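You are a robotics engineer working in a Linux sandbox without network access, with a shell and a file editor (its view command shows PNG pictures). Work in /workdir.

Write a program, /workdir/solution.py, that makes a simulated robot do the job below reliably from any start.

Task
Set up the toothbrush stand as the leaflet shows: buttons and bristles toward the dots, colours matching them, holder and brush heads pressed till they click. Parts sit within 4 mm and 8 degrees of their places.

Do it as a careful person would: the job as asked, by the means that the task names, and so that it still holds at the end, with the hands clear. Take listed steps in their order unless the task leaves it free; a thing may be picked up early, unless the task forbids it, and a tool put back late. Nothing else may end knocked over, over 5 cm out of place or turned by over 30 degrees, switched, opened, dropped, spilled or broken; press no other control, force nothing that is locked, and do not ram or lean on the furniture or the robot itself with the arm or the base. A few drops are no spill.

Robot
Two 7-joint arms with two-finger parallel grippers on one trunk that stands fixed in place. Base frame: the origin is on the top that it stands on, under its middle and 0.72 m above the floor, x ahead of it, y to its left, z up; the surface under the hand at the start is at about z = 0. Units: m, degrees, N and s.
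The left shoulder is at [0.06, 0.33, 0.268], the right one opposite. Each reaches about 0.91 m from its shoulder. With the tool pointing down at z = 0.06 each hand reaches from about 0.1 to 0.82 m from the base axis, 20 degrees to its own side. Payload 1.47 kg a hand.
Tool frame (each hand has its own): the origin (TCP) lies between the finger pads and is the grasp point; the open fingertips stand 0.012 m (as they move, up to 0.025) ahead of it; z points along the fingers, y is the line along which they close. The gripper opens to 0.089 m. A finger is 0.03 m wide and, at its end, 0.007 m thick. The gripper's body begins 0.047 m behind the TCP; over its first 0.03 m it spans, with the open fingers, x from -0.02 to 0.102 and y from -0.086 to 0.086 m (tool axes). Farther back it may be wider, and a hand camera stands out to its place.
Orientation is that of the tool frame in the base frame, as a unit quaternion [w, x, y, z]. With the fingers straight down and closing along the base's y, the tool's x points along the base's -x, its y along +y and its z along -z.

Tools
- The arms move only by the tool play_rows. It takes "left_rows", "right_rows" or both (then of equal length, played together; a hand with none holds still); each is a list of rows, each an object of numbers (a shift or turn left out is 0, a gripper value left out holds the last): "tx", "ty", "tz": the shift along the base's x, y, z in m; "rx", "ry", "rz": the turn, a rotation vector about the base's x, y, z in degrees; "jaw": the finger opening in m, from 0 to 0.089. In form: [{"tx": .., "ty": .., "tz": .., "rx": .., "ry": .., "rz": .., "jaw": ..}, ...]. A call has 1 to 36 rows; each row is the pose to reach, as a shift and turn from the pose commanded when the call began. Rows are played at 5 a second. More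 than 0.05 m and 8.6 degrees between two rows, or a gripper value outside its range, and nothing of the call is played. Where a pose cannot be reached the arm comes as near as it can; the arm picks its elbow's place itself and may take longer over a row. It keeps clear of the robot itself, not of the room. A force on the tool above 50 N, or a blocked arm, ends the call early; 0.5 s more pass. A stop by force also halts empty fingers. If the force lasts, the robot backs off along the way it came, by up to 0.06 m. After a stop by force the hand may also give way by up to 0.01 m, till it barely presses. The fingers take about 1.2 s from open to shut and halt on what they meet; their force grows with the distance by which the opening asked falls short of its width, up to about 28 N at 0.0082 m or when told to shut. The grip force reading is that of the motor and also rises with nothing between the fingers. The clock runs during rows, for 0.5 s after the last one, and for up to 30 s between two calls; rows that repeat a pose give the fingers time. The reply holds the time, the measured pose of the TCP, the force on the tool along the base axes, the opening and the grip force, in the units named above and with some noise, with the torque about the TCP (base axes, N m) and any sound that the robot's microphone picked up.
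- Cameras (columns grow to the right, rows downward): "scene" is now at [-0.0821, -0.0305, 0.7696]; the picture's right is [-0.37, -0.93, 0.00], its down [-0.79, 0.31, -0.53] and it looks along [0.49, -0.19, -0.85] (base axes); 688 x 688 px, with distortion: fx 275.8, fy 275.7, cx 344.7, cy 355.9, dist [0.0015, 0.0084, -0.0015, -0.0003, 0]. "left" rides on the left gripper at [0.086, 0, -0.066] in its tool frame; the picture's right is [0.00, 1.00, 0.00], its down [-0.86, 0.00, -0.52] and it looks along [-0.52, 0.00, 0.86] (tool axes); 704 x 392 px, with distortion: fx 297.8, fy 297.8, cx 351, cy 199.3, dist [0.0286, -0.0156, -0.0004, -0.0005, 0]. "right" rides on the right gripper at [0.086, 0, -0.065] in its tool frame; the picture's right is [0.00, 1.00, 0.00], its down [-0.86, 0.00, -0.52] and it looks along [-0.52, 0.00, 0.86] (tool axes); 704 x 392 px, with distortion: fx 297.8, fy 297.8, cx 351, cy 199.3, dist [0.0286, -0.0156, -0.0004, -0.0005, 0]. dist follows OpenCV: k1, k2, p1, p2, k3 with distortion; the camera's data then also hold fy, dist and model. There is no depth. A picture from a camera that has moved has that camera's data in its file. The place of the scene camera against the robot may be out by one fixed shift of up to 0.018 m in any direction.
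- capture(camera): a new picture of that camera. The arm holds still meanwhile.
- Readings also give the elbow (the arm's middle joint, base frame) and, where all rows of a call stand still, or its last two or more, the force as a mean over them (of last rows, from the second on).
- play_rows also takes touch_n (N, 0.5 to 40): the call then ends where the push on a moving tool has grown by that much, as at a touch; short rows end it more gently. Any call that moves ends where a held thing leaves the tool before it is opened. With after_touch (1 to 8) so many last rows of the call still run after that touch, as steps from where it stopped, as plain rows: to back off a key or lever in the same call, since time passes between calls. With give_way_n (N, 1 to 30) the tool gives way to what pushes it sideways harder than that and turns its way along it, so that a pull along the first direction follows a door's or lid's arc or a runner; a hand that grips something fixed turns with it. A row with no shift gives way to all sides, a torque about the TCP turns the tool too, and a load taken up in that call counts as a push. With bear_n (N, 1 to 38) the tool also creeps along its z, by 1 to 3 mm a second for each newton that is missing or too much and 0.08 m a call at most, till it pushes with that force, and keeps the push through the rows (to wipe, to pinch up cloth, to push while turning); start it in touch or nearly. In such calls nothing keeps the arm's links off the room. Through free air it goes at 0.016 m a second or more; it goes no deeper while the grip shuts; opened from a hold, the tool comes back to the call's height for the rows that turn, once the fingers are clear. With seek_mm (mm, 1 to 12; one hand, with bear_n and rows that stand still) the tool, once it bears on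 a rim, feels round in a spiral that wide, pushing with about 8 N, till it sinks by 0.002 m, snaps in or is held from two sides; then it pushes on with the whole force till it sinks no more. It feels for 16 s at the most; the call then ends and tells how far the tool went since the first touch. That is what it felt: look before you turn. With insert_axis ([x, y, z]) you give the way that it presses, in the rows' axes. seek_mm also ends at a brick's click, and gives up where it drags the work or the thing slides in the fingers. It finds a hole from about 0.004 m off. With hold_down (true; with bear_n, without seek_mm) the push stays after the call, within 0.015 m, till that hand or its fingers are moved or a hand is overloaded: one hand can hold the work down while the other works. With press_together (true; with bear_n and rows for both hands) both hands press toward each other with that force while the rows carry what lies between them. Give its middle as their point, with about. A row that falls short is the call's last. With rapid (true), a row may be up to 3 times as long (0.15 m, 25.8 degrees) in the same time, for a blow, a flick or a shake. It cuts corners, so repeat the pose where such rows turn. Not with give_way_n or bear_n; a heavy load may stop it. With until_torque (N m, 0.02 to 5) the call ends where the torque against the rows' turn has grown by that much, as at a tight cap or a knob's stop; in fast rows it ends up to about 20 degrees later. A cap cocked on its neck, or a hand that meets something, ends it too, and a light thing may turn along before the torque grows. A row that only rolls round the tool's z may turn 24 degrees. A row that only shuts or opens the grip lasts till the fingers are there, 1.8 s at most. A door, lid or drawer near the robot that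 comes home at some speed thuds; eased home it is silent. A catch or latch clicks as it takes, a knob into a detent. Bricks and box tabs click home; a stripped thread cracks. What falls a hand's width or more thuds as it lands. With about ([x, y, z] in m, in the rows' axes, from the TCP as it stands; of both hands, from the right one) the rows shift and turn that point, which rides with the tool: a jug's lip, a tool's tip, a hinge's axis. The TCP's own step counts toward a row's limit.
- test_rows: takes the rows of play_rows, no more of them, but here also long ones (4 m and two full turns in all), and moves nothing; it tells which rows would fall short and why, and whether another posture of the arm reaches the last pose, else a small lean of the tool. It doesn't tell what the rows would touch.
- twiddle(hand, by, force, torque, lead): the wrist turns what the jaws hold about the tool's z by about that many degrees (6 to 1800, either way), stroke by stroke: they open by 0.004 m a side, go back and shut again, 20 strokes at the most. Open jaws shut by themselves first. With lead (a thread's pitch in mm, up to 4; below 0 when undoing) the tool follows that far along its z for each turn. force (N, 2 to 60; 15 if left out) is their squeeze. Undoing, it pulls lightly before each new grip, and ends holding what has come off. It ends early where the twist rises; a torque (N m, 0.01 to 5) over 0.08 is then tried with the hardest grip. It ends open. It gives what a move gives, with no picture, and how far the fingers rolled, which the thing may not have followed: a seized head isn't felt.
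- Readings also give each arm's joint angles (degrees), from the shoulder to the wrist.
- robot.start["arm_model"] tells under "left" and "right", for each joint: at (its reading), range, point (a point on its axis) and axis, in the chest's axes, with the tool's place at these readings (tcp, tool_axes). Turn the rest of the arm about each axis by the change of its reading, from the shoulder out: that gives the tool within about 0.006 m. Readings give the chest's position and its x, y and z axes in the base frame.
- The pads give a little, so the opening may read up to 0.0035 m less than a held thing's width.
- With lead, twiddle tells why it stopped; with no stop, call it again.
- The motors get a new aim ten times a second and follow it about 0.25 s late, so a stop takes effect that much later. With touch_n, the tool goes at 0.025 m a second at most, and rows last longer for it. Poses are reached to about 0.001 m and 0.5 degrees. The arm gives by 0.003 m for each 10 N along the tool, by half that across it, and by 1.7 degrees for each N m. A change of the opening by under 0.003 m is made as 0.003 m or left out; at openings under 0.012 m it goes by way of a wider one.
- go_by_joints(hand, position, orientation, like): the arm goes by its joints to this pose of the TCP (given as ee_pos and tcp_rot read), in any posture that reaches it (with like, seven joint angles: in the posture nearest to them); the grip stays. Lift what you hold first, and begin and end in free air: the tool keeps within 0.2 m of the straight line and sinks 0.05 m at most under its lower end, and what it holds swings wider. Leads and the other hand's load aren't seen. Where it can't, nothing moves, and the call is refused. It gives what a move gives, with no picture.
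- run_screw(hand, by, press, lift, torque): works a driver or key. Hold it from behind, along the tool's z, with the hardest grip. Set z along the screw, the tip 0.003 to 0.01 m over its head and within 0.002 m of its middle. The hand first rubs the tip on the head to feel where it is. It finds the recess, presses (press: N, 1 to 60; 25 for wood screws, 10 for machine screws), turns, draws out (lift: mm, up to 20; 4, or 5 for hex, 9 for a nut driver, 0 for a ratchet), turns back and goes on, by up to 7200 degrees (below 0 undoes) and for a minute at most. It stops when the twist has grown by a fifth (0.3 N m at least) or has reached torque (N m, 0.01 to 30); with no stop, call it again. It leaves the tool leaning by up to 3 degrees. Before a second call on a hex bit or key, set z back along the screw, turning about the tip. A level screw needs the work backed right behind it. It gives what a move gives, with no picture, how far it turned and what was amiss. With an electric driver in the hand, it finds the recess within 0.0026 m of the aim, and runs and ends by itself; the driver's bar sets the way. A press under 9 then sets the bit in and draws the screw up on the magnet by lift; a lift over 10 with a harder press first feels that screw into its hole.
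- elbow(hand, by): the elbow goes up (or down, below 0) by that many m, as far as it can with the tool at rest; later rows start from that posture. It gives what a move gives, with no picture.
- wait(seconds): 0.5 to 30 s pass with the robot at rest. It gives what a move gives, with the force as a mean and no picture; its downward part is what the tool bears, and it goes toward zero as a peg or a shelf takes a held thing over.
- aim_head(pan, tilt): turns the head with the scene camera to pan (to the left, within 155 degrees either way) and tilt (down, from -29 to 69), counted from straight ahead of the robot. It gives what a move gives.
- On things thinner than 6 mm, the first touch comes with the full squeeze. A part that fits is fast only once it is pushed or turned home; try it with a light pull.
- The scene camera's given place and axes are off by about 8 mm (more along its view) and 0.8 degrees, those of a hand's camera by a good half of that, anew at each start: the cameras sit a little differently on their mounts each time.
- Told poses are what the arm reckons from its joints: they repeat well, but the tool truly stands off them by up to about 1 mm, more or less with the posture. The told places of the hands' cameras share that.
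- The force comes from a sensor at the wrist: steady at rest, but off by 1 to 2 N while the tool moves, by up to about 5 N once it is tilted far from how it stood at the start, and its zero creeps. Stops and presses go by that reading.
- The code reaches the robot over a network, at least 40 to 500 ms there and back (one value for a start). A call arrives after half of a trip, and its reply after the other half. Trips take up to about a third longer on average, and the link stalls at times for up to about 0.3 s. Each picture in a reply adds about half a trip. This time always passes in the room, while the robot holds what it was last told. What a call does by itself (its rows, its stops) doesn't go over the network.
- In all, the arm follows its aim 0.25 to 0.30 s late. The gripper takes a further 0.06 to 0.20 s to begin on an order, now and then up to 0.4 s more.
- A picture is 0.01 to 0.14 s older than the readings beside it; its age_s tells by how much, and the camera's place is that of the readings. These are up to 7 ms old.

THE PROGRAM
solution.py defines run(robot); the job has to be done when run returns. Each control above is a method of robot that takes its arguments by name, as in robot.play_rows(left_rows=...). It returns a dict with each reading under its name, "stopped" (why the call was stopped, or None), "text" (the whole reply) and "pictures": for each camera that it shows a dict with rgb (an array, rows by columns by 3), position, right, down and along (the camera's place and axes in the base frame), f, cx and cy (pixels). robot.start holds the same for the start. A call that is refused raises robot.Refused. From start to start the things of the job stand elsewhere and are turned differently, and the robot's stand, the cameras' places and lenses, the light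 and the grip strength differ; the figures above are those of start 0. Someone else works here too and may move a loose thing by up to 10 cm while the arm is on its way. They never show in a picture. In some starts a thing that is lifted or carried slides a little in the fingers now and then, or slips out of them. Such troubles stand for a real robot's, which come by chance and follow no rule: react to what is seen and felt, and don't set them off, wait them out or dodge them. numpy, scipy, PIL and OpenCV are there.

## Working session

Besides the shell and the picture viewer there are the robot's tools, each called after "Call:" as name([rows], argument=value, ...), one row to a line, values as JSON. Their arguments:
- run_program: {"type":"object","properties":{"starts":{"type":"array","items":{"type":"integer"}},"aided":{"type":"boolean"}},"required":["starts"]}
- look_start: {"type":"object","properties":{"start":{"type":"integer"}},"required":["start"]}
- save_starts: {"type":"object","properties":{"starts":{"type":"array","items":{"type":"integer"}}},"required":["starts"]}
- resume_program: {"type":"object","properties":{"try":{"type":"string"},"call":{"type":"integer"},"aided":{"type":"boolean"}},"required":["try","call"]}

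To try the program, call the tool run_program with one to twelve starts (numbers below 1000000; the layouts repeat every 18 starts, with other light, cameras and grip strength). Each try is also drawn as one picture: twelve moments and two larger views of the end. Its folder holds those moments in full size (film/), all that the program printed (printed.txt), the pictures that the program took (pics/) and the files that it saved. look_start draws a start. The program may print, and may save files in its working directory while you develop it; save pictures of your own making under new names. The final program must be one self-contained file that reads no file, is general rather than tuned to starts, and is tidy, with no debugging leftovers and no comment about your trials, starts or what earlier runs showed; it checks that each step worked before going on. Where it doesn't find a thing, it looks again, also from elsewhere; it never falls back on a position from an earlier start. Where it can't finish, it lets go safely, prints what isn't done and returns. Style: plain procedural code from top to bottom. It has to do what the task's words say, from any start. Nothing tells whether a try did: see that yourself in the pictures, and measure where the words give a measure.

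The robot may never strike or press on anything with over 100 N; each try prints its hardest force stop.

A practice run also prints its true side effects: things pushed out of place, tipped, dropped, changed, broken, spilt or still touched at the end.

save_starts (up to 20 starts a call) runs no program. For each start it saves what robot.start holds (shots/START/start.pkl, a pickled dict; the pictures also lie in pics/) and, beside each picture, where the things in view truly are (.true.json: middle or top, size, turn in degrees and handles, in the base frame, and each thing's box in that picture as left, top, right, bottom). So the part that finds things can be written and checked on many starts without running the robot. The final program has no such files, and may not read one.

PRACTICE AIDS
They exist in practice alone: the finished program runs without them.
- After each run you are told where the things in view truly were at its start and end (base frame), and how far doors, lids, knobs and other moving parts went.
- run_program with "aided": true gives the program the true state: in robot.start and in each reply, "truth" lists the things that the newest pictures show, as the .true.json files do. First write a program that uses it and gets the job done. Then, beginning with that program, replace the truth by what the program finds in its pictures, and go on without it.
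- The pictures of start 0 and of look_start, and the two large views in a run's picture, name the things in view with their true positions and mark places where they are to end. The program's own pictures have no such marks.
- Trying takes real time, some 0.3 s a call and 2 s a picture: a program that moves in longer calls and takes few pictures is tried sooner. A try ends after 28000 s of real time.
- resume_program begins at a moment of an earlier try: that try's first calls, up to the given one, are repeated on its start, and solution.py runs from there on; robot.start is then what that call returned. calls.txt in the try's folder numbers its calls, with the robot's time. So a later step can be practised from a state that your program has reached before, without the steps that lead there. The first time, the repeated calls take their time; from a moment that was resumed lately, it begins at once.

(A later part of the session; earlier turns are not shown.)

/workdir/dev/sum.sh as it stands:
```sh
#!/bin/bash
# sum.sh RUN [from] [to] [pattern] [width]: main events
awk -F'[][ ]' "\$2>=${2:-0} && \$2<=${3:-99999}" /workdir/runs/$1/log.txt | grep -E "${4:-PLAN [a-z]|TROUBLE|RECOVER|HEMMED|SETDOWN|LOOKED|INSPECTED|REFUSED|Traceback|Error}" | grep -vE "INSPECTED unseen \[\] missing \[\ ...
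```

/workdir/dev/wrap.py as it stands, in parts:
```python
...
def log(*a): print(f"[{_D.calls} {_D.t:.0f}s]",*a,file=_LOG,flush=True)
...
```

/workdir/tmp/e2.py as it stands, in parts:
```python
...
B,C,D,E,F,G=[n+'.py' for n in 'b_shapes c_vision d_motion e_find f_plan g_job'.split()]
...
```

Call:
run_program(starts=[24,28,33,34,41,44,43,49,40,37,48,38], aided=true)

```text
start 24: the program ran to its end; ended at 1567 s after 944 calls; force stops 0; side effects: none; picture: runs/020_start24/film.png
truly, at the start (base frame, m): toothbrush base middle [0.382, 0.255, 0.013], turned -127.0 degrees; toothbrush handle middle [0.238, 0.148, 0.07], turned -97.0 degrees; colour ring middle [0.549, 0.426, 0.012], turned 38.0 degrees; bristle cover middle [0.426, 0.508, 0.013], turned 36.0 degrees; toothbrush handle middle [0.242, 0.066, 0.07], turned -135.0 degrees; colour ring middle [0.612, 0.617, 0.004], turned -100.0 degrees; bristle cover middle [0.517, 0.511, 0.013], turned -32.0 degrees; toothbrush handle middle [0.184, -0.024, 0.07], turned -100.0 degrees; colour ring middle [0.777, 0.389, 0.004], turned -96.0 degrees; bristle cover middle [0.51, 0.71, 0.013], turned 59.0 degrees; toothbrush handle middle [0.139, -0.056, 0.07], turned -143.0 degrees; colour ring middle [0.509, 0.209, 0.004], turned 36.0 degrees; bristle cover middle [0.395, 0.433, 0.013], turned 4.0 degrees; tooth tumbler middle [0.281, -0.045, 0.038], turned 63.0 degrees; mint paste tube middle [0.183, 0.272, 0.056], turned 102.0 degrees; sand timer middle [0.274, 0.358, 0.038], turned 152.0 degrees
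truly, at the end (base frame, m): toothbrush base middle [0.382, 0.255, 0.013], turned -127.0 degrees; toothbrush handle middle [0.378, 0.295, 0.078], turned -129.0 degrees; colour ring middle [0.414, 0.341, 0.127], turned 33.0 degrees; bristle cover middle [0.411, 0.344, 0.188], turned 52.0 degrees; toothbrush handle middle [0.413, 0.341, 0.078], turned -131.0 degrees; colour ring middle [0.378, 0.295, 0.127], turned -129.0 degrees; bristle cover middle [0.375, 0.297, 0.188], turned -128.0 degrees; toothbrush handle middle [0.342, 0.249, 0.078], turned -128.0 degrees; colour ring middle [0.343, 0.249, 0.127], turned -122.0 degrees; bristle cover middle [0.34, 0.251, 0.188], turned 53.0 degrees; toothbrush handle middle [0.307, 0.203, 0.078], turned -128.0 degrees; colour ring middle [0.308, 0.203, 0.127], turned 24.0 degrees; bristle cover middle [0.305, 0.205, 0.188], turned -127.0 degrees; tooth tumbler middle [0.454, 0.298, 0.054], turned 119.0 degrees; mint paste tube middle [0.389, 0.213, 0.082], turned -128.0 degrees; sand timer middle [0.36, 0.174, 0.058], turned -95.0 degrees
the left hand was stopped on its way
forced drop
forced drop
forced drop
the left hand was stopped on its way
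The toothbrush stand is set up.

start 28: the program ran to its end; ended at 2172 s after 1347 calls; force stops 0; side effects: none; picture: runs/020_start28/film.png
truly, at the start (base frame, m): toothbrush base middle [0.385, 0.278, 0.013], turned -134.0 degrees; toothbrush handle middle [0.355, 0.078, 0.07], turned -125.0 degrees; colour ring middle [0.718, 0.317, 0.004], turned -175.0 degrees; bristle cover middle [0.508, 0.238, 0.013], turned -161.0 degrees; toothbrush handle middle [0.274, 0.126, 0.07], turned -148.0 degrees; colour ring middle [0.353, 0.429, 0.004], turned -119.0 degrees; bristle cover middle [0.321, 0.371, 0.013], turned -5.0 degrees; toothbrush handle middle [0.272, -0.045, 0.07], turned -153.0 degrees; colour ring middle [0.634, 0.344, 0.004], turned 0.0 degrees; bristle cover middle [0.524, 0.551, 0.013], turned 150.0 degrees; toothbrush handle middle [0.098, 0.033, 0.07], turned -126.0 degrees; colour ring middle [0.546, 0.452, 0.012], turned -90.0 degrees; bristle cover middle [0.214, 0.263, 0.013], turned 94.0 degrees; mint paste tube middle [0.223, 0.073, 0.056], turned 24.0 degrees; sand timer middle [0.154, 0.381, 0.038], turned 65.0 degrees; toothbrush head middle [0.673, 0.491, 0.042], turned -145.0 degrees
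truly, at the end (base frame, m): toothbrush base middle [0.385, 0.278, 0.013], turned -134.0 degrees; toothbrush handle middle [0.386, 0.318, 0.078], turned -134.0 degrees; colour ring middle [0.427, 0.359, 0.127], turned -174.0 degrees; bristle cover middle [0.425, 0.361, 0.188], turned 45.0 degrees; toothbrush handle middle [0.305, 0.235, 0.078], turned -135.0 degrees; colour ring middle [0.386, 0.318, 0.127], turned 128.0 degrees; bristle cover middle [0.384, 0.32, 0.188], turned -134.0 degrees; toothbrush handle middle [0.427, 0.359, 0.078], turned -135.0 degrees; colour ring middle [0.346, 0.276, 0.127], turned -17.0 degrees; bristle cover middle [0.343, 0.279, 0.188], turned 45.0 degrees; toothbrush handle middle [0.346, 0.276, 0.078], turned -138.0 degrees; colour ring middle [0.305, 0.235, 0.127], turned -99.0 degrees; bristle cover middle [0.302, 0.237, 0.188], turned 45.0 degrees; tooth tumbler middle [0.463, 0.311, 0.054], turned 114.0 degrees; mint paste tube middle [0.387, 0.236, 0.082], turned 45.0 degrees; sand timer middle [0.353, 0.2, 0.058], turned 94.0 degrees
the fingers did not get down to the timer
the fingers did not get down to the timer
forced drop
the fingers missed the timer
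the fingers missed the timer
the fingers missed the timer
the fingers missed the timer
the red ring is not where it was
forced drop
forced drop
The toothbrush stand is set up.

start 33: the program ran to its end; ended at 1674 s after 1101 calls; force stops 0; side effects: pressed on partition with the arm or base; picture: runs/020_start33/film.png
truly, at the start (base frame, m): toothbrush base middle [0.382, -0.268, 0.013], turned -43.0 degrees; toothbrush handle middle [0.542, -0.358, 0.07], turned -56.0 degrees; colour ring middle [0.119, 0.066, 0.004], turned 50.0 degrees; bristle cover middle [0.208, -0.261, 0.013], turned -174.0 degrees; toothbrush handle middle [0.601, -0.384, 0.07], turned -70.0 degrees; colour ring middle [0.141, -0.235, 0.004], turned -114.0 degrees; bristle cover middle [0.318, 0.079, 0.013], turned -106.0 degrees; toothbrush handle middle [0.571, -0.422, 0.07], turned -54.0 degrees; colour ring middle [0.118, -0.005, 0.012], turned 76.0 degrees; bristle cover middle [0.077, -0.072, 0.013], turned 44.0 degrees; toothbrush handle middle [0.652, -0.499, 0.07], turned -41.0 degrees; colour ring middle [-0.007, -0.16, 0.004], turned -54.0 degrees; bristle cover middle [0.438, -0.183, 0.013], turned -11.0 degrees; tooth tumbler middle [0.515, -0.452, 0.038], turned -136.0 degrees; mint paste tube middle [0.359, -0.576, 0.056], turned -154.0 degrees; sand timer middle [0.625, -0.533, 0.038], turned -29.0 degrees
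truly, at the end (base frame, m): toothbrush base middle [0.382, -0.268, 0.013], turned -43.0 degrees; toothbrush handle middle [0.343, -0.268, 0.078], turned -43.0 degrees; colour ring middle [0.301, -0.229, 0.127], turned -1.0 degrees; bristle cover middle [0.298, -0.232, 0.188], turned 137.0 degrees; toothbrush handle middle [0.3, -0.229, 0.078], turned -42.0 degrees; colour ring middle [0.343, -0.268, 0.127], turned -163.0 degrees; bristle cover middle [0.341, -0.271, 0.188], turned 137.0 degrees; toothbrush handle middle [0.384, -0.308, 0.078], turned -43.0 degrees; colour ring middle [0.385, -0.308, 0.127], turned 21.0 degrees; bristle cover middle [0.382, -0.31, 0.188], turned 137.0 degrees; toothbrush handle middle [0.427, -0.348, 0.078], turned -45.0 degrees; colour ring middle [0.427, -0.347, 0.127], turned -171.0 degrees; bristle cover middle [0.425, -0.35, 0.188], turned -42.0 degrees; tooth tumbler middle [0.347, -0.192, 0.054], turned -46.0 degrees; mint paste tube middle [0.424, -0.264, 0.082], turned 136.0 degrees; sand timer middle [0.461, -0.298, 0.058], turned -129.0 degrees
forced drop
the timer slipped out of the fingers
forced drop
the fingers missed the blue cover
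the left hand was stopped on its way
forced drop
The toothbrush stand is set up.

start 34: the program ran to its end; ended at 456 s after 221 calls; force stops 0; side effects: none; picture: runs/020_start34/film.png
truly, at the start (base frame, m): toothbrush base middle [0.315, 0.357, 0.013], turned -131.0 degrees; toothbrush handle middle [0.301, 0.079, 0.07], turned -95.0 degrees; colour ring middle [0.446, 0.285, 0.004], turned -43.0 degrees; bristle cover middle [0.674, 0.358, 0.013], turned 133.0 degrees; toothbrush handle middle [0.234, 0.183, 0.07], turned -170.0 degrees; colour ring middle [0.404, 0.506, 0.004], turned -100.0 degrees; bristle cover middle [0.541, 0.286, 0.013], turned 150.0 degrees; toothbrush handle middle [0.145, 0.067, 0.07], turned -138.0 degrees; colour ring middle [0.496, 0.34, 0.004], turned -109.0 degrees; bristle cover middle [0.579, 0.539, 0.013], turned -28.0 degrees; toothbrush handle middle [0.206, 0.106, 0.07], turned -113.0 degrees; colour ring middle [0.741, 0.373, 0.004], turned -172.0 degrees; bristle cover middle [0.596, 0.603, 0.013], turned -82.0 degrees; tooth tumbler middle [0.357, 0.129, 0.038], turned -73.0 degrees; mint paste tube middle [0.214, -0.094, 0.056], turned 13.0 degrees; sand timer middle [0.16, 0.26, 0.038], turned -132.0 degrees
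truly, at the end (base frame, m): toothbrush base middle [0.315, 0.357, 0.013], turned -131.0 degrees; toothbrush handle middle [0.379, 0.103, 0.012], turned -68.0 degrees; colour ring middle [0.446, 0.285, 0.004], turned -43.0 degrees; bristle cover middle [0.674, 0.358, 0.013], turned 133.0 degrees; toothbrush handle middle [0.234, 0.183, 0.07], turned -170.0 degrees; colour ring middle [0.404, 0.506, 0.004], turned -100.0 degrees; bristle cover middle [0.541, 0.286, 0.013], turned 150.0 degrees; toothbrush handle middle [0.105, 0.116, 0.012], turned -141.0 degrees; colour ring middle [0.496, 0.34, 0.004], turned -109.0 degrees; bristle cover middle [0.579, 0.539, 0.013], turned -28.0 degrees; toothbrush handle middle [0.206, 0.106, 0.07], turned -113.0 degrees; colour ring middle [0.741, 0.373, 0.004], turned -172.0 degrees; bristle cover middle [0.596, 0.603, 0.013], turned -82.0 degrees; tooth tumbler middle [0.33, 0.615, 0.038], turned 9.0 degrees; mint paste tube middle [0.214, -0.094, 0.056], turned 13.0 degrees; sand timer middle [0.16, 0.26, 0.038], turned -132.0 degrees
forced drop
Not done: holder, timer, tube, tumbler, handle, handle, handle, handle, blue ring, red ring, yellow ring, purple ring, head, head, head, head, blue cover, red cover, yellow cover, purple cover

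start 41: the program ran to its end; ended at 2372 s after 1199 calls; force stops 0; side effects: none; picture: runs/020_start41/film.png
truly, at the start (base frame, m): toothbrush base middle [0.367, -0.283, 0.013], turned 137.0 degrees; toothbrush handle middle [0.478, -0.422, 0.07], turned -28.0 degrees; colour ring middle [0.36, 0.093, 0.004], turned -16.0 degrees; bristle cover middle [0.092, -0.25, 0.013], turned 166.0 degrees; toothbrush handle middle [0.434, -0.452, 0.07], turned -41.0 degrees; colour ring middle [0.09, 0.05, 0.004], turned 90.0 degrees; bristle cover middle [0.084, -0.109, 0.013], turned 123.0 degrees; toothbrush handle middle [0.546, -0.379, 0.07], turned -61.0 degrees; colour ring middle [0.29, -0.022, 0.004], turned 152.0 degrees; bristle cover middle [0.323, -0.38, 0.013], turned -93.0 degrees; toothbrush handle middle [0.581, -0.521, 0.07], turned -76.0 degrees; colour ring middle [0.218, -0.288, 0.004], turned 61.0 degrees; bristle cover middle [0.256, 0.035, 0.013], turned -75.0 degrees; tooth tumbler middle [0.794, -0.422, 0.038], turned -153.0 degrees; mint paste tube middle [0.691, -0.376, 0.056], turned 90.0 degrees; sand timer middle [0.44, -0.207, 0.038], turned 159.0 degrees
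truly, at the end (base frame, m): toothbrush base middle [0.367, -0.283, 0.013], turned 137.0 degrees; toothbrush handle middle [0.45, -0.321, 0.078], turned 137.0 degrees; colour ring middle [0.45, -0.322, 0.127], turned -73.0 degrees; bristle cover middle [0.453, -0.319, 0.188], turned 137.0 degrees; toothbrush handle middle [0.407, -0.282, 0.078], turned 136.0 degrees; colour ring middle [0.407, -0.282, 0.127], turned 28.0 degrees; bristle cover middle [0.411, -0.28, 0.188], turned 137.0 degrees; toothbrush handle middle [0.364, -0.243, 0.078], turned 136.0 degrees; colour ring middle [0.364, -0.243, 0.127], turned 111.0 degrees; bristle cover middle [0.366, -0.241, 0.188], turned -43.0 degrees; toothbrush handle middle [0.322, -0.203, 0.078], turned 136.0 degrees; colour ring middle [0.323, -0.203, 0.127], turned 142.0 degrees; bristle cover middle [0.325, -0.201, 0.188], turned 138.0 degrees; tooth tumbler middle [0.403, -0.359, 0.054], turned -151.0 degrees; mint paste tube middle [0.325, -0.286, 0.082], turned 137.0 degrees; sand timer middle [0.289, -0.252, 0.058], turned 159.0 degrees
the holder slipped out of the fingers
forced drop
the fingers missed the red ring
forced drop
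the right hand was stopped on its way
the right hand was stopped on its way
the fingers did not get down to the head
forced drop
The toothbrush stand is set up.

start 44: the program ran to its end; ended at 1846 s after 1126 calls; force stops 0; side effects: none; picture: runs/020_start44/film.png
truly, at the start (base frame, m): toothbrush base middle [0.346, -0.31, 0.013], turned -147.0 degrees; toothbrush handle middle [0.573, -0.291, 0.07], turned -66.0 degrees; colour ring middle [0.149, -0.241, 0.004], turned -90.0 degrees; bristle cover middle [-0.031, -0.246, 0.013], turned -6.0 degrees; toothbrush handle middle [0.616, -0.349, 0.07], turned -76.0 degrees; colour ring middle [0.294, -0.159, 0.004], turned 89.0 degrees; bristle cover middle [0.342, 0.044, 0.013], turned -108.0 degrees; toothbrush handle middle [0.558, -0.418, 0.07], turned -50.0 degrees; colour ring middle [0.272, 0.166, 0.004], turned 41.0 degrees; bristle cover middle [0.061, -0.093, 0.013], turned 49.0 degrees; toothbrush handle middle [0.624, -0.527, 0.07], turned -26.0 degrees; colour ring middle [-0.041, -0.162, 0.004], turned 36.0 degrees; bristle cover middle [0.186, -0.183, 0.013], turned 29.0 degrees; tooth tumbler middle [0.714, -0.468, 0.038], turned -73.0 degrees; mint paste tube middle [0.381, -0.497, 0.056], turned 177.0 degrees; sand timer middle [0.444, -0.583, 0.038], turned -161.0 degrees
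truly, at the end (base frame, m): toothbrush base middle [0.346, -0.31, 0.013], turned -147.0 degrees; toothbrush handle middle [0.355, -0.271, 0.078], turned -143.0 degrees; colour ring middle [0.404, -0.239, 0.127], turned 89.0 degrees; bristle cover middle [0.402, -0.236, 0.188], turned -147.0 degrees; toothbrush handle middle [0.404, -0.239, 0.078], turned -146.0 degrees; colour ring middle [0.354, -0.271, 0.127], turned 58.0 degrees; bristle cover middle [0.354, -0.268, 0.188], turned -147.0 degrees; toothbrush handle middle [0.258, -0.334, 0.078], turned -148.0 degrees; colour ring middle [0.306, -0.303, 0.127], turned -18.0 degrees; bristle cover middle [0.305, -0.299, 0.188], turned 33.0 degrees; toothbrush handle middle [0.306, -0.303, 0.078], turned -148.0 degrees; colour ring middle [0.259, -0.334, 0.127], turned -14.0 degrees; bristle cover middle [0.256, -0.331, 0.188], turned 33.0 degrees; tooth tumbler middle [0.428, -0.293, 0.054], turned -52.0 degrees; mint paste tube middle [0.339, -0.351, 0.082], turned -148.0 degrees; sand timer middle [0.298, -0.379, 0.058], turned -137.0 degrees
forced drop
the tumbler is not where it was
forced drop
the right hand was stopped on its way
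forced drop
The toothbrush stand is set up.

start 43: the program ran to its end; ended at 1348 s after 876 calls; force stops 0; side effects: none; picture: runs/020_start43/film.png
truly, at the start (base frame, m): toothbrush base middle [0.371, 0.265, 0.013], turned -135.0 degrees; toothbrush handle middle [0.168, 0.165, 0.07], turned -114.0 degrees; colour ring middle [0.437, 0.564, 0.004], turned 149.0 degrees; bristle cover middle [0.684, 0.308, 0.013], turned 25.0 degrees; toothbrush handle middle [0.259, 0.048, 0.07], turned -112.0 degrees; colour ring middle [0.712, 0.432, 0.004], turned 117.0 degrees; bristle cover middle [0.394, 0.548, 0.013], turned 151.0 degrees; toothbrush handle middle [0.233, 0.13, 0.07], turned -129.0 degrees; bristle cover middle [0.727, 0.382, 0.013], turned -112.0 degrees; toothbrush handle middle [0.155, 0.079, 0.07], turned -121.0 degrees; colour ring middle [0.774, 0.484, 0.004], turned 23.0 degrees; bristle cover middle [0.399, 0.128, 0.013], turned -41.0 degrees; tooth tumbler middle [0.226, -0.08, 0.038], turned -41.0 degrees; mint paste tube middle [0.095, 0.231, 0.056], turned -174.0 degrees; sand timer middle [0.3, -0.031, 0.038], turned 77.0 degrees; toothbrush head middle [0.657, 0.456, 0.042], turned -138.0 degrees
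truly, at the end (base frame, m): toothbrush base middle [0.371, 0.265, 0.013], turned -135.0 degrees; toothbrush handle middle [0.331, 0.265, 0.078], turned -136.0 degrees; colour ring middle [0.413, 0.347, 0.127], turned 125.0 degrees; bristle cover middle [0.41, 0.349, 0.188], turned -135.0 degrees; toothbrush handle middle [0.372, 0.306, 0.078], turned -137.0 degrees; colour ring middle [0.372, 0.306, 0.127], turned 112.0 degrees; bristle cover middle [0.37, 0.308, 0.188], turned 45.0 degrees; toothbrush handle middle [0.413, 0.347, 0.078], turned -135.0 degrees; colour ring middle [0.332, 0.265, 0.127], turned -162.0 degrees; bristle cover middle [0.329, 0.267, 0.188], turned -135.0 degrees; toothbrush handle middle [0.29, 0.224, 0.078], turned -136.0 degrees; colour ring middle [0.29, 0.224, 0.127], turned -9.0 degrees; bristle cover middle [0.288, 0.226, 0.188], turned -135.0 degrees; tooth tumbler middle [0.449, 0.299, 0.054], turned 19.0 degrees; mint paste tube middle [0.373, 0.224, 0.082], turned 44.0 degrees; sand timer middle [0.338, 0.188, 0.058], turned 106.0 degrees
forced drop
forced drop
forced drop
The toothbrush stand is set up.

start 49: the program ran to its end; ended at 2364 s after 1256 calls; force stops 0; side effects: none; picture: runs/020_start49/film.png
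truly, at the start (base frame, m): toothbrush base middle [0.3, -0.195, 0.013], turned -45.0 degrees; toothbrush handle middle [0.444, -0.306, 0.07], turned -36.0 degrees; colour ring middle [0.214, -0.257, 0.004], turned -57.0 degrees; bristle cover middle [0.25, 0.157, 0.013], turned -137.0 degrees; toothbrush handle middle [0.543, -0.309, 0.07], turned -72.0 degrees; colour ring middle [0.073, -0.148, 0.004], turned 171.0 degrees; bristle cover middle [0.281, -0.041, 0.013], turned -112.0 degrees; toothbrush handle middle [0.513, -0.401, 0.07], turned -64.0 degrees; colour ring middle [0.109, 0.229, 0.004], turned -78.0 degrees; bristle cover middle [0.034, 0.109, 0.013], turned -25.0 degrees; toothbrush handle middle [0.513, -0.484, 0.07], turned -25.0 degrees; colour ring middle [0.124, -0.018, 0.012], turned -169.0 degrees; bristle cover middle [0.133, -0.195, 0.013], turned 5.0 degrees; tooth tumbler middle [0.274, -0.365, 0.038], turned -117.0 degrees; mint paste tube middle [0.589, -0.441, 0.056], turned 164.0 degrees; sand timer middle [0.604, -0.313, 0.038], turned 46.0 degrees
truly, at the end (base frame, m): toothbrush base middle [0.3, -0.194, 0.013], turned -45.0 degrees; toothbrush handle middle [0.301, -0.235, 0.078], turned -46.0 degrees; colour ring middle [0.219, -0.152, 0.127], turned -85.0 degrees; bristle cover middle [0.217, -0.154, 0.188], turned 135.0 degrees; toothbrush handle middle [0.219, -0.152, 0.078], turned -47.0 degrees; colour ring middle [0.26, -0.193, 0.127], turned 114.0 degrees; bristle cover middle [0.259, -0.196, 0.188], turned 135.0 degrees; toothbrush handle middle [0.26, -0.194, 0.078], turned -45.0 degrees; colour ring middle [0.301, -0.235, 0.127], turned -156.0 degrees; bristle cover middle [0.298, -0.238, 0.188], turned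 -45.0 degrees; toothbrush handle middle [0.342, -0.276, 0.078], turned -47.0 degrees; bristle cover middle [0.339, -0.278, 0.188], turned -45.0 degrees; tooth tumbler middle [0.268, -0.117, 0.054], turned -58.0 degrees; mint paste tube middle [0.343, -0.192, 0.083], turned 134.0 degrees; sand timer middle [0.378, -0.227, 0.058], turned 64.0 degrees; toothbrush head middle [0.3, -0.236, 0.165], turned -45.0 degrees
forced drop
forced drop
the blue ring is not where it was
forced drop
the fingers missed the yellow cover
the fingers missed the yellow cover
the fingers missed the yellow cover
The toothbrush stand is set up.

start 40: the program ran to its end; ended at 1379 s after 847 calls; force stops 0; side effects: none; picture: runs/020_start40/film.png
truly, at the start (base frame, m): toothbrush base middle [0.287, 0.344, 0.013], turned -45.0 degrees; toothbrush handle middle [0.286, 0.171, 0.07], turned -123.0 degrees; colour ring middle [0.358, 0.562, 0.004], turned -120.0 degrees; bristle cover middle [0.637, 0.594, 0.013], turned 62.0 degrees; toothbrush handle middle [0.279, 0.084, 0.07], turned -131.0 degrees; colour ring middle [0.479, 0.559, 0.004], turned 54.0 degrees; bristle cover middle [0.379, 0.481, 0.013], turned 158.0 degrees; toothbrush handle middle [0.207, 0.068, 0.07], turned -150.0 degrees; colour ring middle [0.408, 0.38, 0.004], turned -25.0 degrees; bristle cover middle [0.727, 0.286, 0.013], turned 127.0 degrees; toothbrush handle middle [0.095, -0.023, 0.07], turned -162.0 degrees; colour ring middle [0.339, 0.458, 0.004], turned -39.0 degrees; bristle cover middle [0.674, 0.361, 0.013], turned -82.0 degrees; tooth tumbler middle [0.434, 0.191, 0.038], turned 88.0 degrees; mint paste tube middle [0.242, 0.119, 0.056], turned 36.0 degrees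; sand timer middle [0.135, 0.231, 0.038], turned 42.0 degrees
truly, at the end (base frame, m): toothbrush base middle [0.287, 0.344, 0.013], turned -45.0 degrees; toothbrush handle middle [0.288, 0.304, 0.078], turned -44.0 degrees; colour ring middle [0.207, 0.387, 0.127], turned -137.0 degrees; bristle cover middle [0.205, 0.384, 0.188], turned 135.0 degrees; toothbrush handle middle [0.248, 0.345, 0.078], turned -46.0 degrees; colour ring middle [0.247, 0.345, 0.127], turned 27.0 degrees; bristle cover middle [0.246, 0.342, 0.188], turned 135.0 degrees; toothbrush handle middle [0.329, 0.263, 0.078], turned -45.0 degrees; colour ring middle [0.288, 0.304, 0.127], turned -35.0 degrees; bristle cover middle [0.286, 0.301, 0.188], turned 135.0 degrees; toothbrush handle middle [0.207, 0.386, 0.078], turned -43.0 degrees; colour ring middle [0.329, 0.263, 0.127], turned -72.0 degrees; bristle cover middle [0.327, 0.26, 0.188], turned 135.0 degrees; tooth tumbler middle [0.254, 0.422, 0.054], turned 134.0 degrees; mint paste tube middle [0.329, 0.347, 0.082], turned 135.0 degrees; sand timer middle [0.365, 0.31, 0.058], turned 93.0 degrees
forced drop
forced drop
forced drop
The toothbrush stand is set up.

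start 37: the program ran to its end; ended at 1967 s after 1248 calls; force stops 0; side effects: none; picture: runs/020_start37/film.png
truly, at the start (base frame, m): toothbrush base middle [0.366, 0.19, 0.013], turned 44.0 degrees; toothbrush handle middle [0.27, 0.059, 0.07], turned -139.0 degrees; colour ring middle [0.643, 0.55, 0.004], turned 117.0 degrees; bristle cover middle [0.377, 0.577, 0.013], turned -36.0 degrees; toothbrush handle middle [0.201, 0.05, 0.07], turned -117.0 degrees; colour ring middle [0.494, 0.421, 0.004], turned -151.0 degrees; bristle cover middle [0.47, 0.46, 0.013], turned -129.0 degrees; toothbrush handle middle [0.169, -0.03, 0.07], turned -99.0 degrees; colour ring middle [0.662, 0.328, 0.004], turned 179.0 degrees; bristle cover middle [0.509, 0.644, 0.013], turned 129.0 degrees; toothbrush handle middle [0.11, 0.018, 0.07], turned -107.0 degrees; colour ring middle [0.616, 0.444, 0.012], turned 70.0 degrees; bristle cover middle [0.723, 0.322, 0.013], turned -82.0 degrees; tooth tumbler middle [0.313, 0.349, 0.038], turned -134.0 degrees; mint paste tube middle [0.249, -0.033, 0.056], turned 47.0 degrees; sand timer middle [0.288, -0.081, 0.038], turned 97.0 degrees
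truly, at the end (base frame, m): toothbrush base middle [0.366, 0.19, 0.013], turned 44.0 degrees; toothbrush handle middle [0.406, 0.19, 0.078], turned 44.0 degrees; colour ring middle [0.323, 0.11, 0.127], turned 52.0 degrees; bristle cover middle [0.326, 0.107, 0.188], turned -135.0 degrees; toothbrush handle middle [0.448, 0.231, 0.078], turned 43.0 degrees; colour ring middle [0.365, 0.149, 0.127], turned 146.0 degrees; bristle cover middle [0.367, 0.147, 0.188], turned -135.0 degrees; toothbrush handle middle [0.323, 0.11, 0.078], turned 43.0 degrees; colour ring middle [0.406, 0.19, 0.127], turned 156.0 degrees; bristle cover middle [0.409, 0.187, 0.188], turned 45.0 degrees; toothbrush handle middle [0.365, 0.15, 0.078], turned 40.0 degrees; colour ring middle [0.449, 0.231, 0.127], turned 58.0 degrees; bristle cover middle [0.451, 0.228, 0.188], turned -135.0 degrees; tooth tumbler middle [0.288, 0.158, 0.054], turned 179.0 degrees; mint paste tube middle [0.363, 0.232, 0.082], turned 43.0 degrees; sand timer middle [0.4, 0.266, 0.058], turned -175.0 degrees
forced drop
the fingers did not get down to the holder
the left hand was stopped on its way
forced drop
forced drop
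the head has slid too far in the fingers to be pressed
the left hand was stopped on its way
The toothbrush stand is set up.

start 48: the program ran to its end; ended at 2121 s after 1331 calls; force stops 0; side effects: none; picture: runs/020_start48/film.png
truly, at the start (base frame, m): toothbrush base middle [0.262, -0.37, 0.013], turned -46.0 degrees; toothbrush handle middle [0.485, -0.368, 0.07], turned -66.0 degrees; colour ring middle [0.342, -0.263, 0.004], turned 123.0 degrees; toothbrush handle middle [0.437, -0.439, 0.07], turned -69.0 degrees; colour ring middle [0.376, -0.082, 0.004], turned -51.0 degrees; bristle cover middle [0.44, -0.224, 0.013], turned -41.0 degrees; toothbrush handle middle [0.643, -0.387, 0.07], turned -66.0 degrees; colour ring middle [0.372, -0.324, 0.004], turned 124.0 degrees; bristle cover middle [0.204, -0.125, 0.013], turned 45.0 degrees; toothbrush handle middle [0.634, -0.509, 0.07], turned -23.0 degrees; colour ring middle [0.364, 0.095, 0.004], turned -78.0 degrees; bristle cover middle [0.279, -0.195, 0.013], turned 157.0 degrees; tooth tumbler middle [0.535, -0.468, 0.038], turned 21.0 degrees; mint paste tube middle [0.459, -0.302, 0.056], turned -72.0 degrees; sand timer middle [0.565, -0.312, 0.038], turned 133.0 degrees; toothbrush head middle [0.162, 0.077, 0.042], turned -36.0 degrees
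truly, at the end (base frame, m): toothbrush base middle [0.262, -0.37, 0.013], turned -46.0 degrees; toothbrush handle middle [0.303, -0.451, 0.078], turned -47.0 degrees; colour ring middle [0.181, -0.327, 0.127], turned 104.0 degrees; bristle cover middle [0.179, -0.33, 0.188], turned -46.0 degrees; toothbrush handle middle [0.182, -0.328, 0.078], turned -46.0 degrees; colour ring middle [0.222, -0.369, 0.127], turned -111.0 degrees; bristle cover middle [0.22, -0.372, 0.188], turned -46.0 degrees; toothbrush handle middle [0.262, -0.41, 0.078], turned -47.0 degrees; colour ring middle [0.261, -0.409, 0.127], turned 101.0 degrees; bristle cover middle [0.26, -0.413, 0.188], turned -46.0 degrees; toothbrush handle middle [0.222, -0.369, 0.078], turned -48.0 degrees; colour ring middle [0.302, -0.451, 0.127], turned -158.0 degrees; bristle cover middle [0.3, -0.454, 0.188], turned 135.0 degrees; tooth tumbler middle [0.229, -0.292, 0.054], turned 79.0 degrees; mint paste tube middle [0.304, -0.368, 0.082], turned -45.0 degrees; sand timer middle [0.339, -0.404, 0.058], turned 110.0 degrees
the right hand was stopped on its way
the right hand was stopped on its way
forced drop
the fingers did not get down to the handle
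forced drop
the right hand was stopped on its way
forced drop
The toothbrush stand is set up.

start 38: the program ran to its end; ended at 1403 s after 930 calls; force stops 0; side effects: none; picture: runs/020_start38/film.png
truly, at the start (base frame, m): toothbrush base middle [0.288, 0.293, 0.013], turned 136.0 degrees; toothbrush handle middle [0.33, 0.081, 0.07], turned -111.0 degrees; colour ring middle [0.433, 0.288, 0.004], turned 136.0 degrees; bristle cover middle [0.403, 0.517, 0.013], turned -155.0 degrees; toothbrush handle middle [0.259, 0.083, 0.07], turned -143.0 degrees; colour ring middle [0.354, 0.408, 0.004], turned 87.0 degrees; bristle cover middle [0.347, 0.474, 0.013], turned 32.0 degrees; toothbrush handle middle [0.189, 0.024, 0.07], turned -117.0 degrees; colour ring middle [0.715, 0.276, 0.004], turned -146.0 degrees; bristle cover middle [0.642, 0.328, 0.013], turned 127.0 degrees; toothbrush handle middle [0.095, 0.013, 0.07], turned -119.0 degrees; colour ring middle [0.372, 0.364, 0.004], turned -176.0 degrees; bristle cover middle [0.664, 0.559, 0.013], turned 124.0 degrees; tooth tumbler middle [0.223, 0.181, 0.038], turned -68.0 degrees; mint paste tube middle [0.254, -0.045, 0.056], turned 77.0 degrees; sand timer middle [0.154, 0.086, 0.038], turned -138.0 degrees
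truly, at the end (base frame, m): toothbrush base middle [0.288, 0.293, 0.013], turned 136.0 degrees; toothbrush handle middle [0.286, 0.333, 0.078], turned 137.0 degrees; colour ring middle [0.371, 0.254, 0.127], turned 118.0 degrees; bristle cover middle [0.373, 0.256, 0.188], turned 136.0 degrees; toothbrush handle middle [0.328, 0.294, 0.078], turned 137.0 degrees; colour ring middle [0.329, 0.293, 0.127], turned 58.0 degrees; bristle cover middle [0.331, 0.296, 0.188], turned -44.0 degrees; toothbrush handle middle [0.244, 0.373, 0.078], turned 135.0 degrees; colour ring middle [0.287, 0.334, 0.127], turned -142.0 degrees; bristle cover middle [0.289, 0.336, 0.188], turned 137.0 degrees; toothbrush handle middle [0.37, 0.253, 0.078], turned 135.0 degrees; colour ring middle [0.245, 0.374, 0.127], turned -172.0 degrees; bristle cover middle [0.247, 0.376, 0.188], turned 136.0 degrees; tooth tumbler middle [0.323, 0.217, 0.054], turned -53.0 degrees; mint paste tube middle [0.246, 0.29, 0.082], turned 136.0 degrees; sand timer middle [0.21, 0.324, 0.058], turned -86.0 degrees
forced drop
forced drop
forced drop
The toothbrush stand is set up.
```

```bash
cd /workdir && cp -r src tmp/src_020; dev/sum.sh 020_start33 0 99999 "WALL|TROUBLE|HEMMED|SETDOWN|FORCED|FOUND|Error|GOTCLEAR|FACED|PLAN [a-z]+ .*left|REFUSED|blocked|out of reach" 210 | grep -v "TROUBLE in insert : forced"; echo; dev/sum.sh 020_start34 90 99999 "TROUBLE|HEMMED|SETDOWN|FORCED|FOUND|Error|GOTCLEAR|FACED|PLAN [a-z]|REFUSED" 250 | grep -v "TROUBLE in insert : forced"
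```

```text
[47 58s] WALL 45 [289, 754]
[97 121s] FOUND rack s0.93 m0.78 [207.2 -51.2 0. ] y130.1 t0.0 up1.00; holder s1.02 m0.50 [316.5 -443.3 -0. ] y-35.6 t0.0 up1.00; tumbler s0.99 m0.46 [515.4 -452.2 0. ] y2.1 t0.0 up1.00; tube s0.82 m0.39 [359.7
[112 171s] FORCED DROP holder 7 9 [347.6 -373.3 61.9] y-38.1 t12.1
[131 197s] FOUND holder s1.04 m0.63 [285.7 -432.5 0. ] y-21.9 t0.0 up1.00; missing [] cpu6
[142 219s] SETDOWN holder [450. -720. 0.] y-95.7 t0.0
[219 335s] TROUBLE in see_grip : the timer slipped out of the fingers
[237 362s] FOUND timer s0.86 m0.53 [628.5 -536.7 0. ] y14.3 t0.0 up1.00; missing [] cpu2
[251 384s] FORCED DROP timer 7 14 [448.8 -471.5 89.9] y14.3 t0.3
[268 408s] FOUND timer s0.93 m0.58 [527.3 -516.8 11.3] y155.1 t90.0 up0.00; missing [] cpu2
[280 432s] SETDOWN timer [471.4 -699. 11.3] y-104.4 t90.0
[304 469s] FOUND timer s0.94 m0.66 [510.1 -700.1 11.3] y164.6 t90.0 up0.00; missing [] cpu2
[316 489s] SETDOWN timer [465. -660. 0.] y-176.1 t0.0
[841 1277s] TROUBLE in take : the fingers missed the blue cover
[866 1313s] PLAN blue cover 13 left w16 cost7.6 pick[60 -76 3 166 -60] place[60 -66 21 92 -60]
[871 1327s] l n13 [126.8 129.7 203.2] F [-3.2, -1.5, 3.3] jaw 30.1/0.1 [102 -67 -26 164 -24 78 9] stop1: the arm was blocked (forearm on something outside) {'the left forearm leant on something, up to 730 N': '
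[871 1327s] TROUBLE in travel : the left hand was stopped on its way
[894 1358s] TROUBLE in travel : there is no free way for the right hand
[898 1358s] TROUBLE in travel : there is no free way for the right hand
[907 1376s] GOTCLEAR
[907 1376s] TROUBLE in travel : there is no free way for the right hand
[934 1403s] PLAN blue cover 13 left w16 cost2.7 pick[61 -76 4 169 -24] place[61 -67 21 105 -24]
[1007 1524s] FORCED DROP yellow cover 0 16 [76.8 -72.4 30.5] y43.8 t0.0
[1021 1542s] TROUBLE in travel : there is no free way for the right hand
[1027 1552s] FOUND yellow cover s0.96 m0.81 [76.7 -72.4 0. ] y36.6 t0.0 up1.00; missing [] cpu5

[95 125s] FOUND rack s0.81 m0.77 [603.6 425.6 0. ] y-133.0 t0.0 up1.00; holder s1.04 m0.56 [101.5 203.9 -0. ] y117.4 t0.0 up1.00; tumbler s1.07 m0.55 [357.3 129.5 0. ] y3.7 t0.0 up1.00; tube s0.73 m0.36 [214.2 -94.3 0. ] y-167.4 t0.0 up1.00; missing 
[97 125s] PLAN holder 1 left w46 cost6.2 pick[13 -72 5 187 12] place[24 -8 6 228 12]
[111 178s] FORCED DROP holder 8 22 [165.8 53.9 181.2] y117.4 t11.7
[130 207s] FOUND holder s0.75 m0.56 [362.5 46.8 50.7] y36.2 t17.7 up-0.95; tumbler s0.99 m0.49 [357.5 151.4 0. ] y2.4 t0.0 up1.00; handle s0.97 m0.91 [150.2 61.6 12.1] y-140.5 t90.0 up-0.00; handle s1.08 m0.55 [313.7 76.7 12.1] y-68.1 t90.0 up-0.00; 
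[132 207s] PLAN tumbler 924 left w57 cost0.9 pick[35 -31 8 183 0] place[39 47 8 180 0]
[143 254s] SETDOWN tumbler [330. 615. 0.] y76.5 t0.0
[182 337s] HEMMED ['holder', 'handle'] 1
[198 391s] HEMMED ['holder', 'handle'] 1
```

```bash
cd /workdir && dev/sum.sh 020_start33 836 895 "." 420 | grep -vE "fit |test \(" | head -36;  grep -h "leant\|blocked" runs/0{17,18,19,20}_*/log.txt | cut -c1-100 | head
```

```text
[836 1268s] r n1 JOINTS [334.1 -272.2 263.6] F [-0.3, 0.2, -0.4] jaw 37.3/0.0 [6 -40 5 145 3 75 48] 
[837 1271s] r n10 [204.5 -257.5 69.2] F [-0.2, 0.6, 0.0] jaw 37.3/0.1 [54 -73 -64 179 -51 73 89] 
[838 1271s] look right
[839 1273s] r n3 [204.5 -257.5 69.2] F [-0.3, 0.5, 0.2] jaw 37.3/0.2 
[840 1275s] r n9 t{5} [204.4 -258. 39.5] F [-0.3, 0.5, 0.1] jaw 37.3/0.1 
[841 1277s] r n2 [204.4 -258. 39.6] F [-0.3, 0.4, 0.6] jaw 26.5/28.0 
[841 1277s] TROUBLE in take : the fingers missed the blue cover
[841 1277s] RECOVER
[842 1278s] r n2 [204.4 -258. 39.5] F [-0.2, 0.5, 0.2] jaw 40.0/0.1 
[843 1280s] r n9 [204.1 -257.5 99.5] F [0.0, 0.6, 0.1] jaw 40.0/0.0 [55 -78 -55 177 -43 80 90] 
[845 1284s] r n15 [325.2 -241.1 263.6] F [-0.2, 0.5, -0.3] jaw 88.7/0.0 [67 -51 -35 143 -27 83 130] 
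[846 1286s] r n1 JOINTS [325.5 -241.1 263.5] F [-0.2, 0.3, -0.1] jaw 88.7/0.0 [24 -40 -4 145 -3 75 105] 
[847 1288s] r n8 [214.7 -345.4 227.3] F [-0.2, 0.2, -1.1] jaw 88.7/0.0 [1 -75 11 166 -4 89 88] 
[848 1288s] look right
[850 1293s] r n18 [315.3 -215.3 266.9] F [0.0, 0.4, -0.2] jaw 88.7/0.1 [24 -40 0 145 0 75 18] 
[851 1295s] r n6 [291.5 -247.2 227.2] F [-0.2, 0.3, -0.1] jaw 88.7/0.0 [22 -64 0 166 -4 64 17] 
[852 1295s] look right
[854 1299s] r n16 [291.6 -173.4 267.6] F [-0.1, 0.5, -0.3] jaw 88.7/0.0 [50 -41 -12 144 -8 76 -54] 
[855 1300s] r n1 JOINTS [291.6 -173.3 267.3] F [-0.1, 0.4, -0.3] jaw 88.7/0.1 [42 -40 -6 144 -4 75 -58] 
[856 1302s] r n7 [193.8 -170.5 227.1] F [-0.3, 0.8, 0.3] jaw 88.7/0.1 [44 -69 -6 166 7 74 -57] 
[857 1302s] look right
[857 1302s] review: missing []
[857 1302s] LOOKED missing []
[857 1302s] PLAN blue cover 11 None
[860 1307s] r n16 [455.9 -399.6 334.3] F [-0.1, 0.8, -0.4] jaw 88.7/0.1 [13 -16 -20 115 -5 80 -23] 
[861 1308s] r n1 JOINTS [455.9 -399.2 334. ] F [-0.2, 0.5, -0.2] jaw 88.7/0.0 [-8 -15 -2 115 0 80 -28] 
[862 1311s] r n9 [412.7 -684.6 419.5] F [-0.1, 0.5, -0.3] jaw 88.7/0.0 [-27 8 -20 76 3 96 -2] 
[863 1312s] r n1 JOINTS [412.9 -684.3 419.7] F [-0.1, 0.3, -0.3] jaw 88.7/0.0 [-42 8 -4 76 1 96 0] 
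[864 1313s] r n5 [412.9 -684.3 419.5] F [0.0, 0.4, -0.2] jaw 88.7/0.2 [-42 8 -4 76 1 96 0] 
[866 1313s] PLAN blue cover 13 left w16 cost7.6 pick[60 -76 3 166 -60] place[60 -66 21 92 -60]
[866 1313s] TAKE blue cover [208. -261. 0.1] y5.2 t0.0
[868 1320s] l n19 [225.8 217.3 312.1] F [0.1, -0.3, 1.0] jaw 30.1/0.1 [46 -57 -6 145 -6 92 68] 
[869 1324s] l n15 [125.9 140.9 184.9] F [-0.2, -0.3, 1.0] jaw 30.1/0.0 [88 -62 -15 167 -14 74 -1] 
[870 1325s] l n1 JOINTS [126.1 141.3 184.5] F [0.0, -0.4, 1.0] jaw 30.1/0.0 [73 -60 -2 167 -2 72 -12] 
[871 1327s] l n13 [126.8 129.7 203.2] F [-3.2, -1.5, 3.3] jaw 30.1/0.1 [102 -67 -26 164 -24 78 9] stop1: the arm was blocked (forearm on something outside) {'the left forearm leant on something, up to 730 N': ''}
[871 1327s] TROUBLE in travel : the left hand was stopped on its way
[871 1327s]   l n13  [126.8 129.7 203.2] F [-3.2, -1.5, 3.3] jaw 30.1/0.1 [102 -67 -26 164 -24  78  
[941 1892s]   r n9 {'touch_n': 5} [ 341.3 -626.8   34.3] F [0.5, 0.2, -0.8] jaw 24.8/0.0  stopped in
[942 1893s]   r n2  [ 340.9 -626.9   34. ] F [0.4, 0.1, -0.9] jaw 38.7/0.0   {'the right forearm lea
[943 1896s]   r n9  [ 340.1 -626.9   93. ] F [0.5, 0.2, -1.0] jaw 38.7/0.0 [-121  -85   97  168  -32
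[558 895s]   r n10 {'touch_n': 5} [ 541.2 -401.6   58.6] F [0.4, 1.3, 0.5] jaw 42.8/0.1  stopped in 
```

View /workdir/runs/020_start33/film.png

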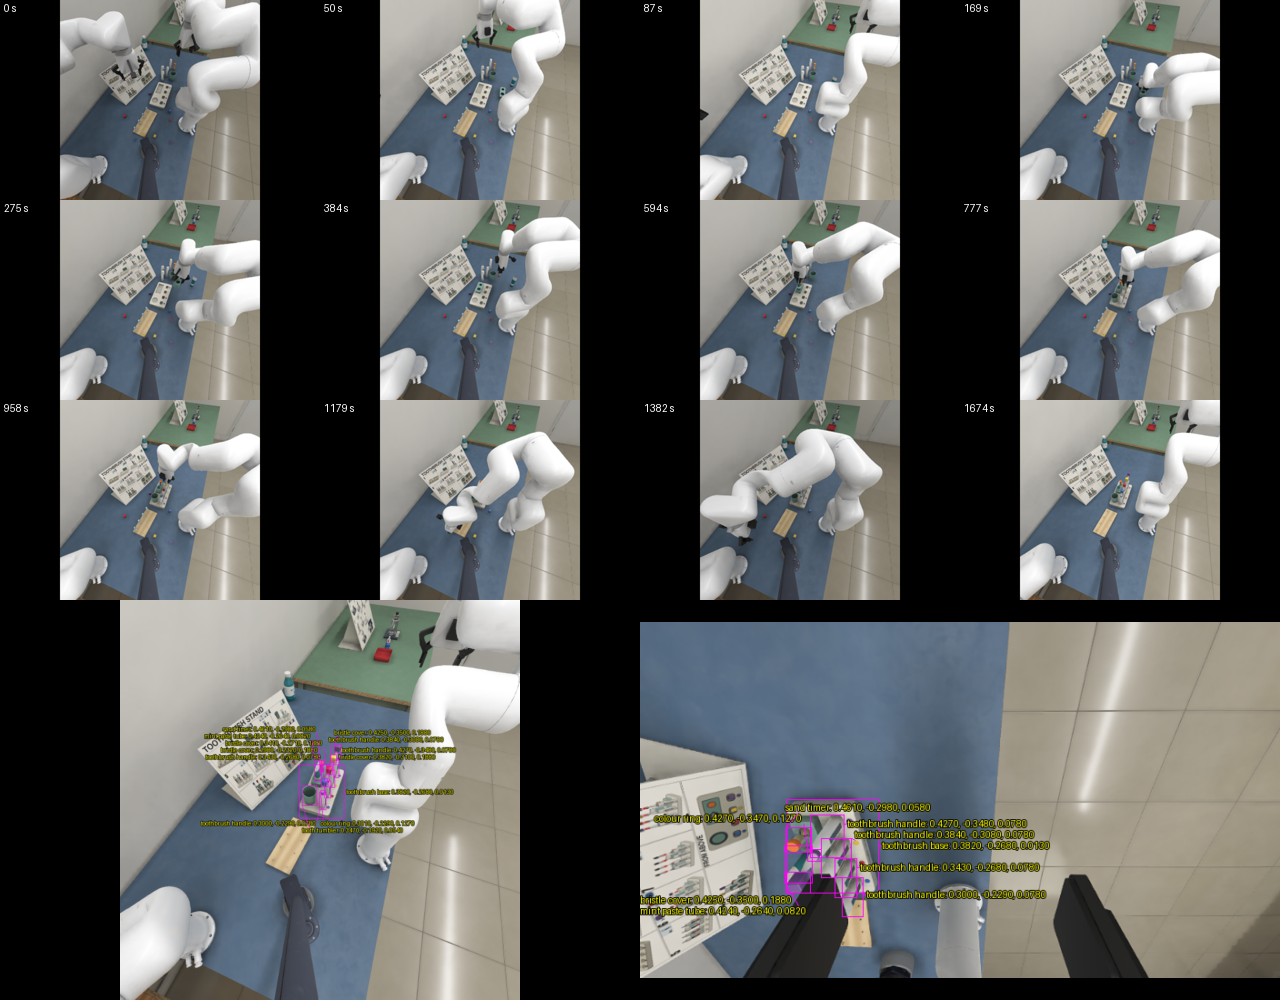

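```bash
cd /workdir && grep -H "leant\|blocked" runs/0{17,18,19,20}_*/log.txt | sed 's/runs.//; s/.log.txt//; s/  */ /g' | cut -c1-330; cat > tmp/sw.py <<'E'
import re,glob,numpy as np
R=[]
for f in sorted(glob.glob('runs/0[12][7890]_*/log.txt')):
    if f[5:8] not in('017','018','019','020'): continue
    for l in open(f):
        m=re.match(r'\[(\d+) \d+s\]\s+([lr]) n(\d+) (JOINTS)?.*?\[\s*(-?[\d.]+)\s+(-?[\d.]+)\s+(-?[\d.]+)\s*\] F.*?jaw \S+ \[([-\d\s]+)\]',l)
        if m: R.append((f[5:-8],int(m[1]),m[2],bool(m[4]),[float(m[k]) for k in (5,6,7)],[int(x) for x in m[8].split()]))
J=np.array([r[5] for r in R]); G=np.array([r[3] for r in R])
if __name__=='__main__':
  print(len(R))
  for lo,hi in ((0,60),(60,90),(90,120),(120,140),(140,150),(150,155),(155,160),(160,164),(164,168),(168,172),(172,200)):
    s=(J[:,3]>=lo)&(J[:,3]<hi)&~G; a=abs(J[s,2]); sw=np.degrees(np.arcsin(abs(np.sin(np.radians(J[s,2]))*1)))
    if s.any(): print(lo,hi,s.sum(),'j3 pct50/90/99/max',np.percentile(a,[50,90,99,100]).round(),'j2 min',J[s,1].min())
E
python tmp/sw.py
```

```text
020_start33:[871 1327s] l n13 [126.8 129.7 203.2] F [-3.2, -1.5, 3.3] jaw 30.1/0.1 [102 -67 -26 164 -24 78 9] stopped in row 1 (left hand): the arm was blocked (forearm on something outside); the commanded pose is now the measured one {'the left forearm leant on something, up to 730 N': ''}
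020_start41:[941 1892s] r n9 {'touch_n': 5} [ 341.3 -626.8 34.3] F [0.5, 0.2, -0.8] jaw 24.8/0.0 stopped in row 8 (right hand): the arm was blocked (forearm on something outside); the commanded pose is now the measured one {'the right forearm leant on something, up to 55 N': ''}
020_start41:[942 1893s] r n2 [ 340.9 -626.9 34. ] F [0.4, 0.1, -0.9] jaw 38.7/0.0 {'the right forearm leant on something, up to 10 N': ''}
020_start41:[943 1896s] r n9 [ 340.1 -626.9 93. ] F [0.5, 0.2, -1.0] jaw 38.7/0.0 [-121 -85 97 168 -32 -39 118] {'the right forearm leant on something, up to 5 N': ''}
020_start48:[558 895s] r n10 {'touch_n': 5} [ 541.2 -401.6 58.6] F [0.4, 1.3, 0.5] jaw 42.8/0.1 stopped in row 8 (right hand): the arm was blocked (forearm on something outside); the commanded pose is now the measured one {'the right forearm leant on something, up to 55 N': ''}
16884
0 60 54 j3 pct50/90/99/max [ 8. 17. 79. 79.] j2 min 38
60 90 624 j3 pct50/90/99/max [ 8. 19. 28. 35.] j2 min -7
90 120 2605 j3 pct50/90/99/max [  6.  18.  34. 161.] j2 min -50
120 140 3044 j3 pct50/90/99/max [  8.  18.  30. 162.] j2 min -62
140 150 2530 j3 pct50/90/99/max [ 8. 21. 36. 49.] j2 min -76
150 155 1270 j3 pct50/90/99/max [  7.  20.  35. 125.] j2 min -73
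155 160 812 j3 pct50/90/99/max [  7.  25.  40. 116.] j2 min -85
160 164 472 j3 pct50/90/99/max [  6.  18.  50. 148.] j2 min -99
164 168 452 j3 pct50/90/99/max [  8.  25.  82. 106.] j2 min -91
168 172 276 j3 pct50/90/99/max [  5.  16.  50. 113.] j2 min -92
172 200 263 j3 pct50/90/99/max [ 7. 22. 67. 78.] j2 min -90
```

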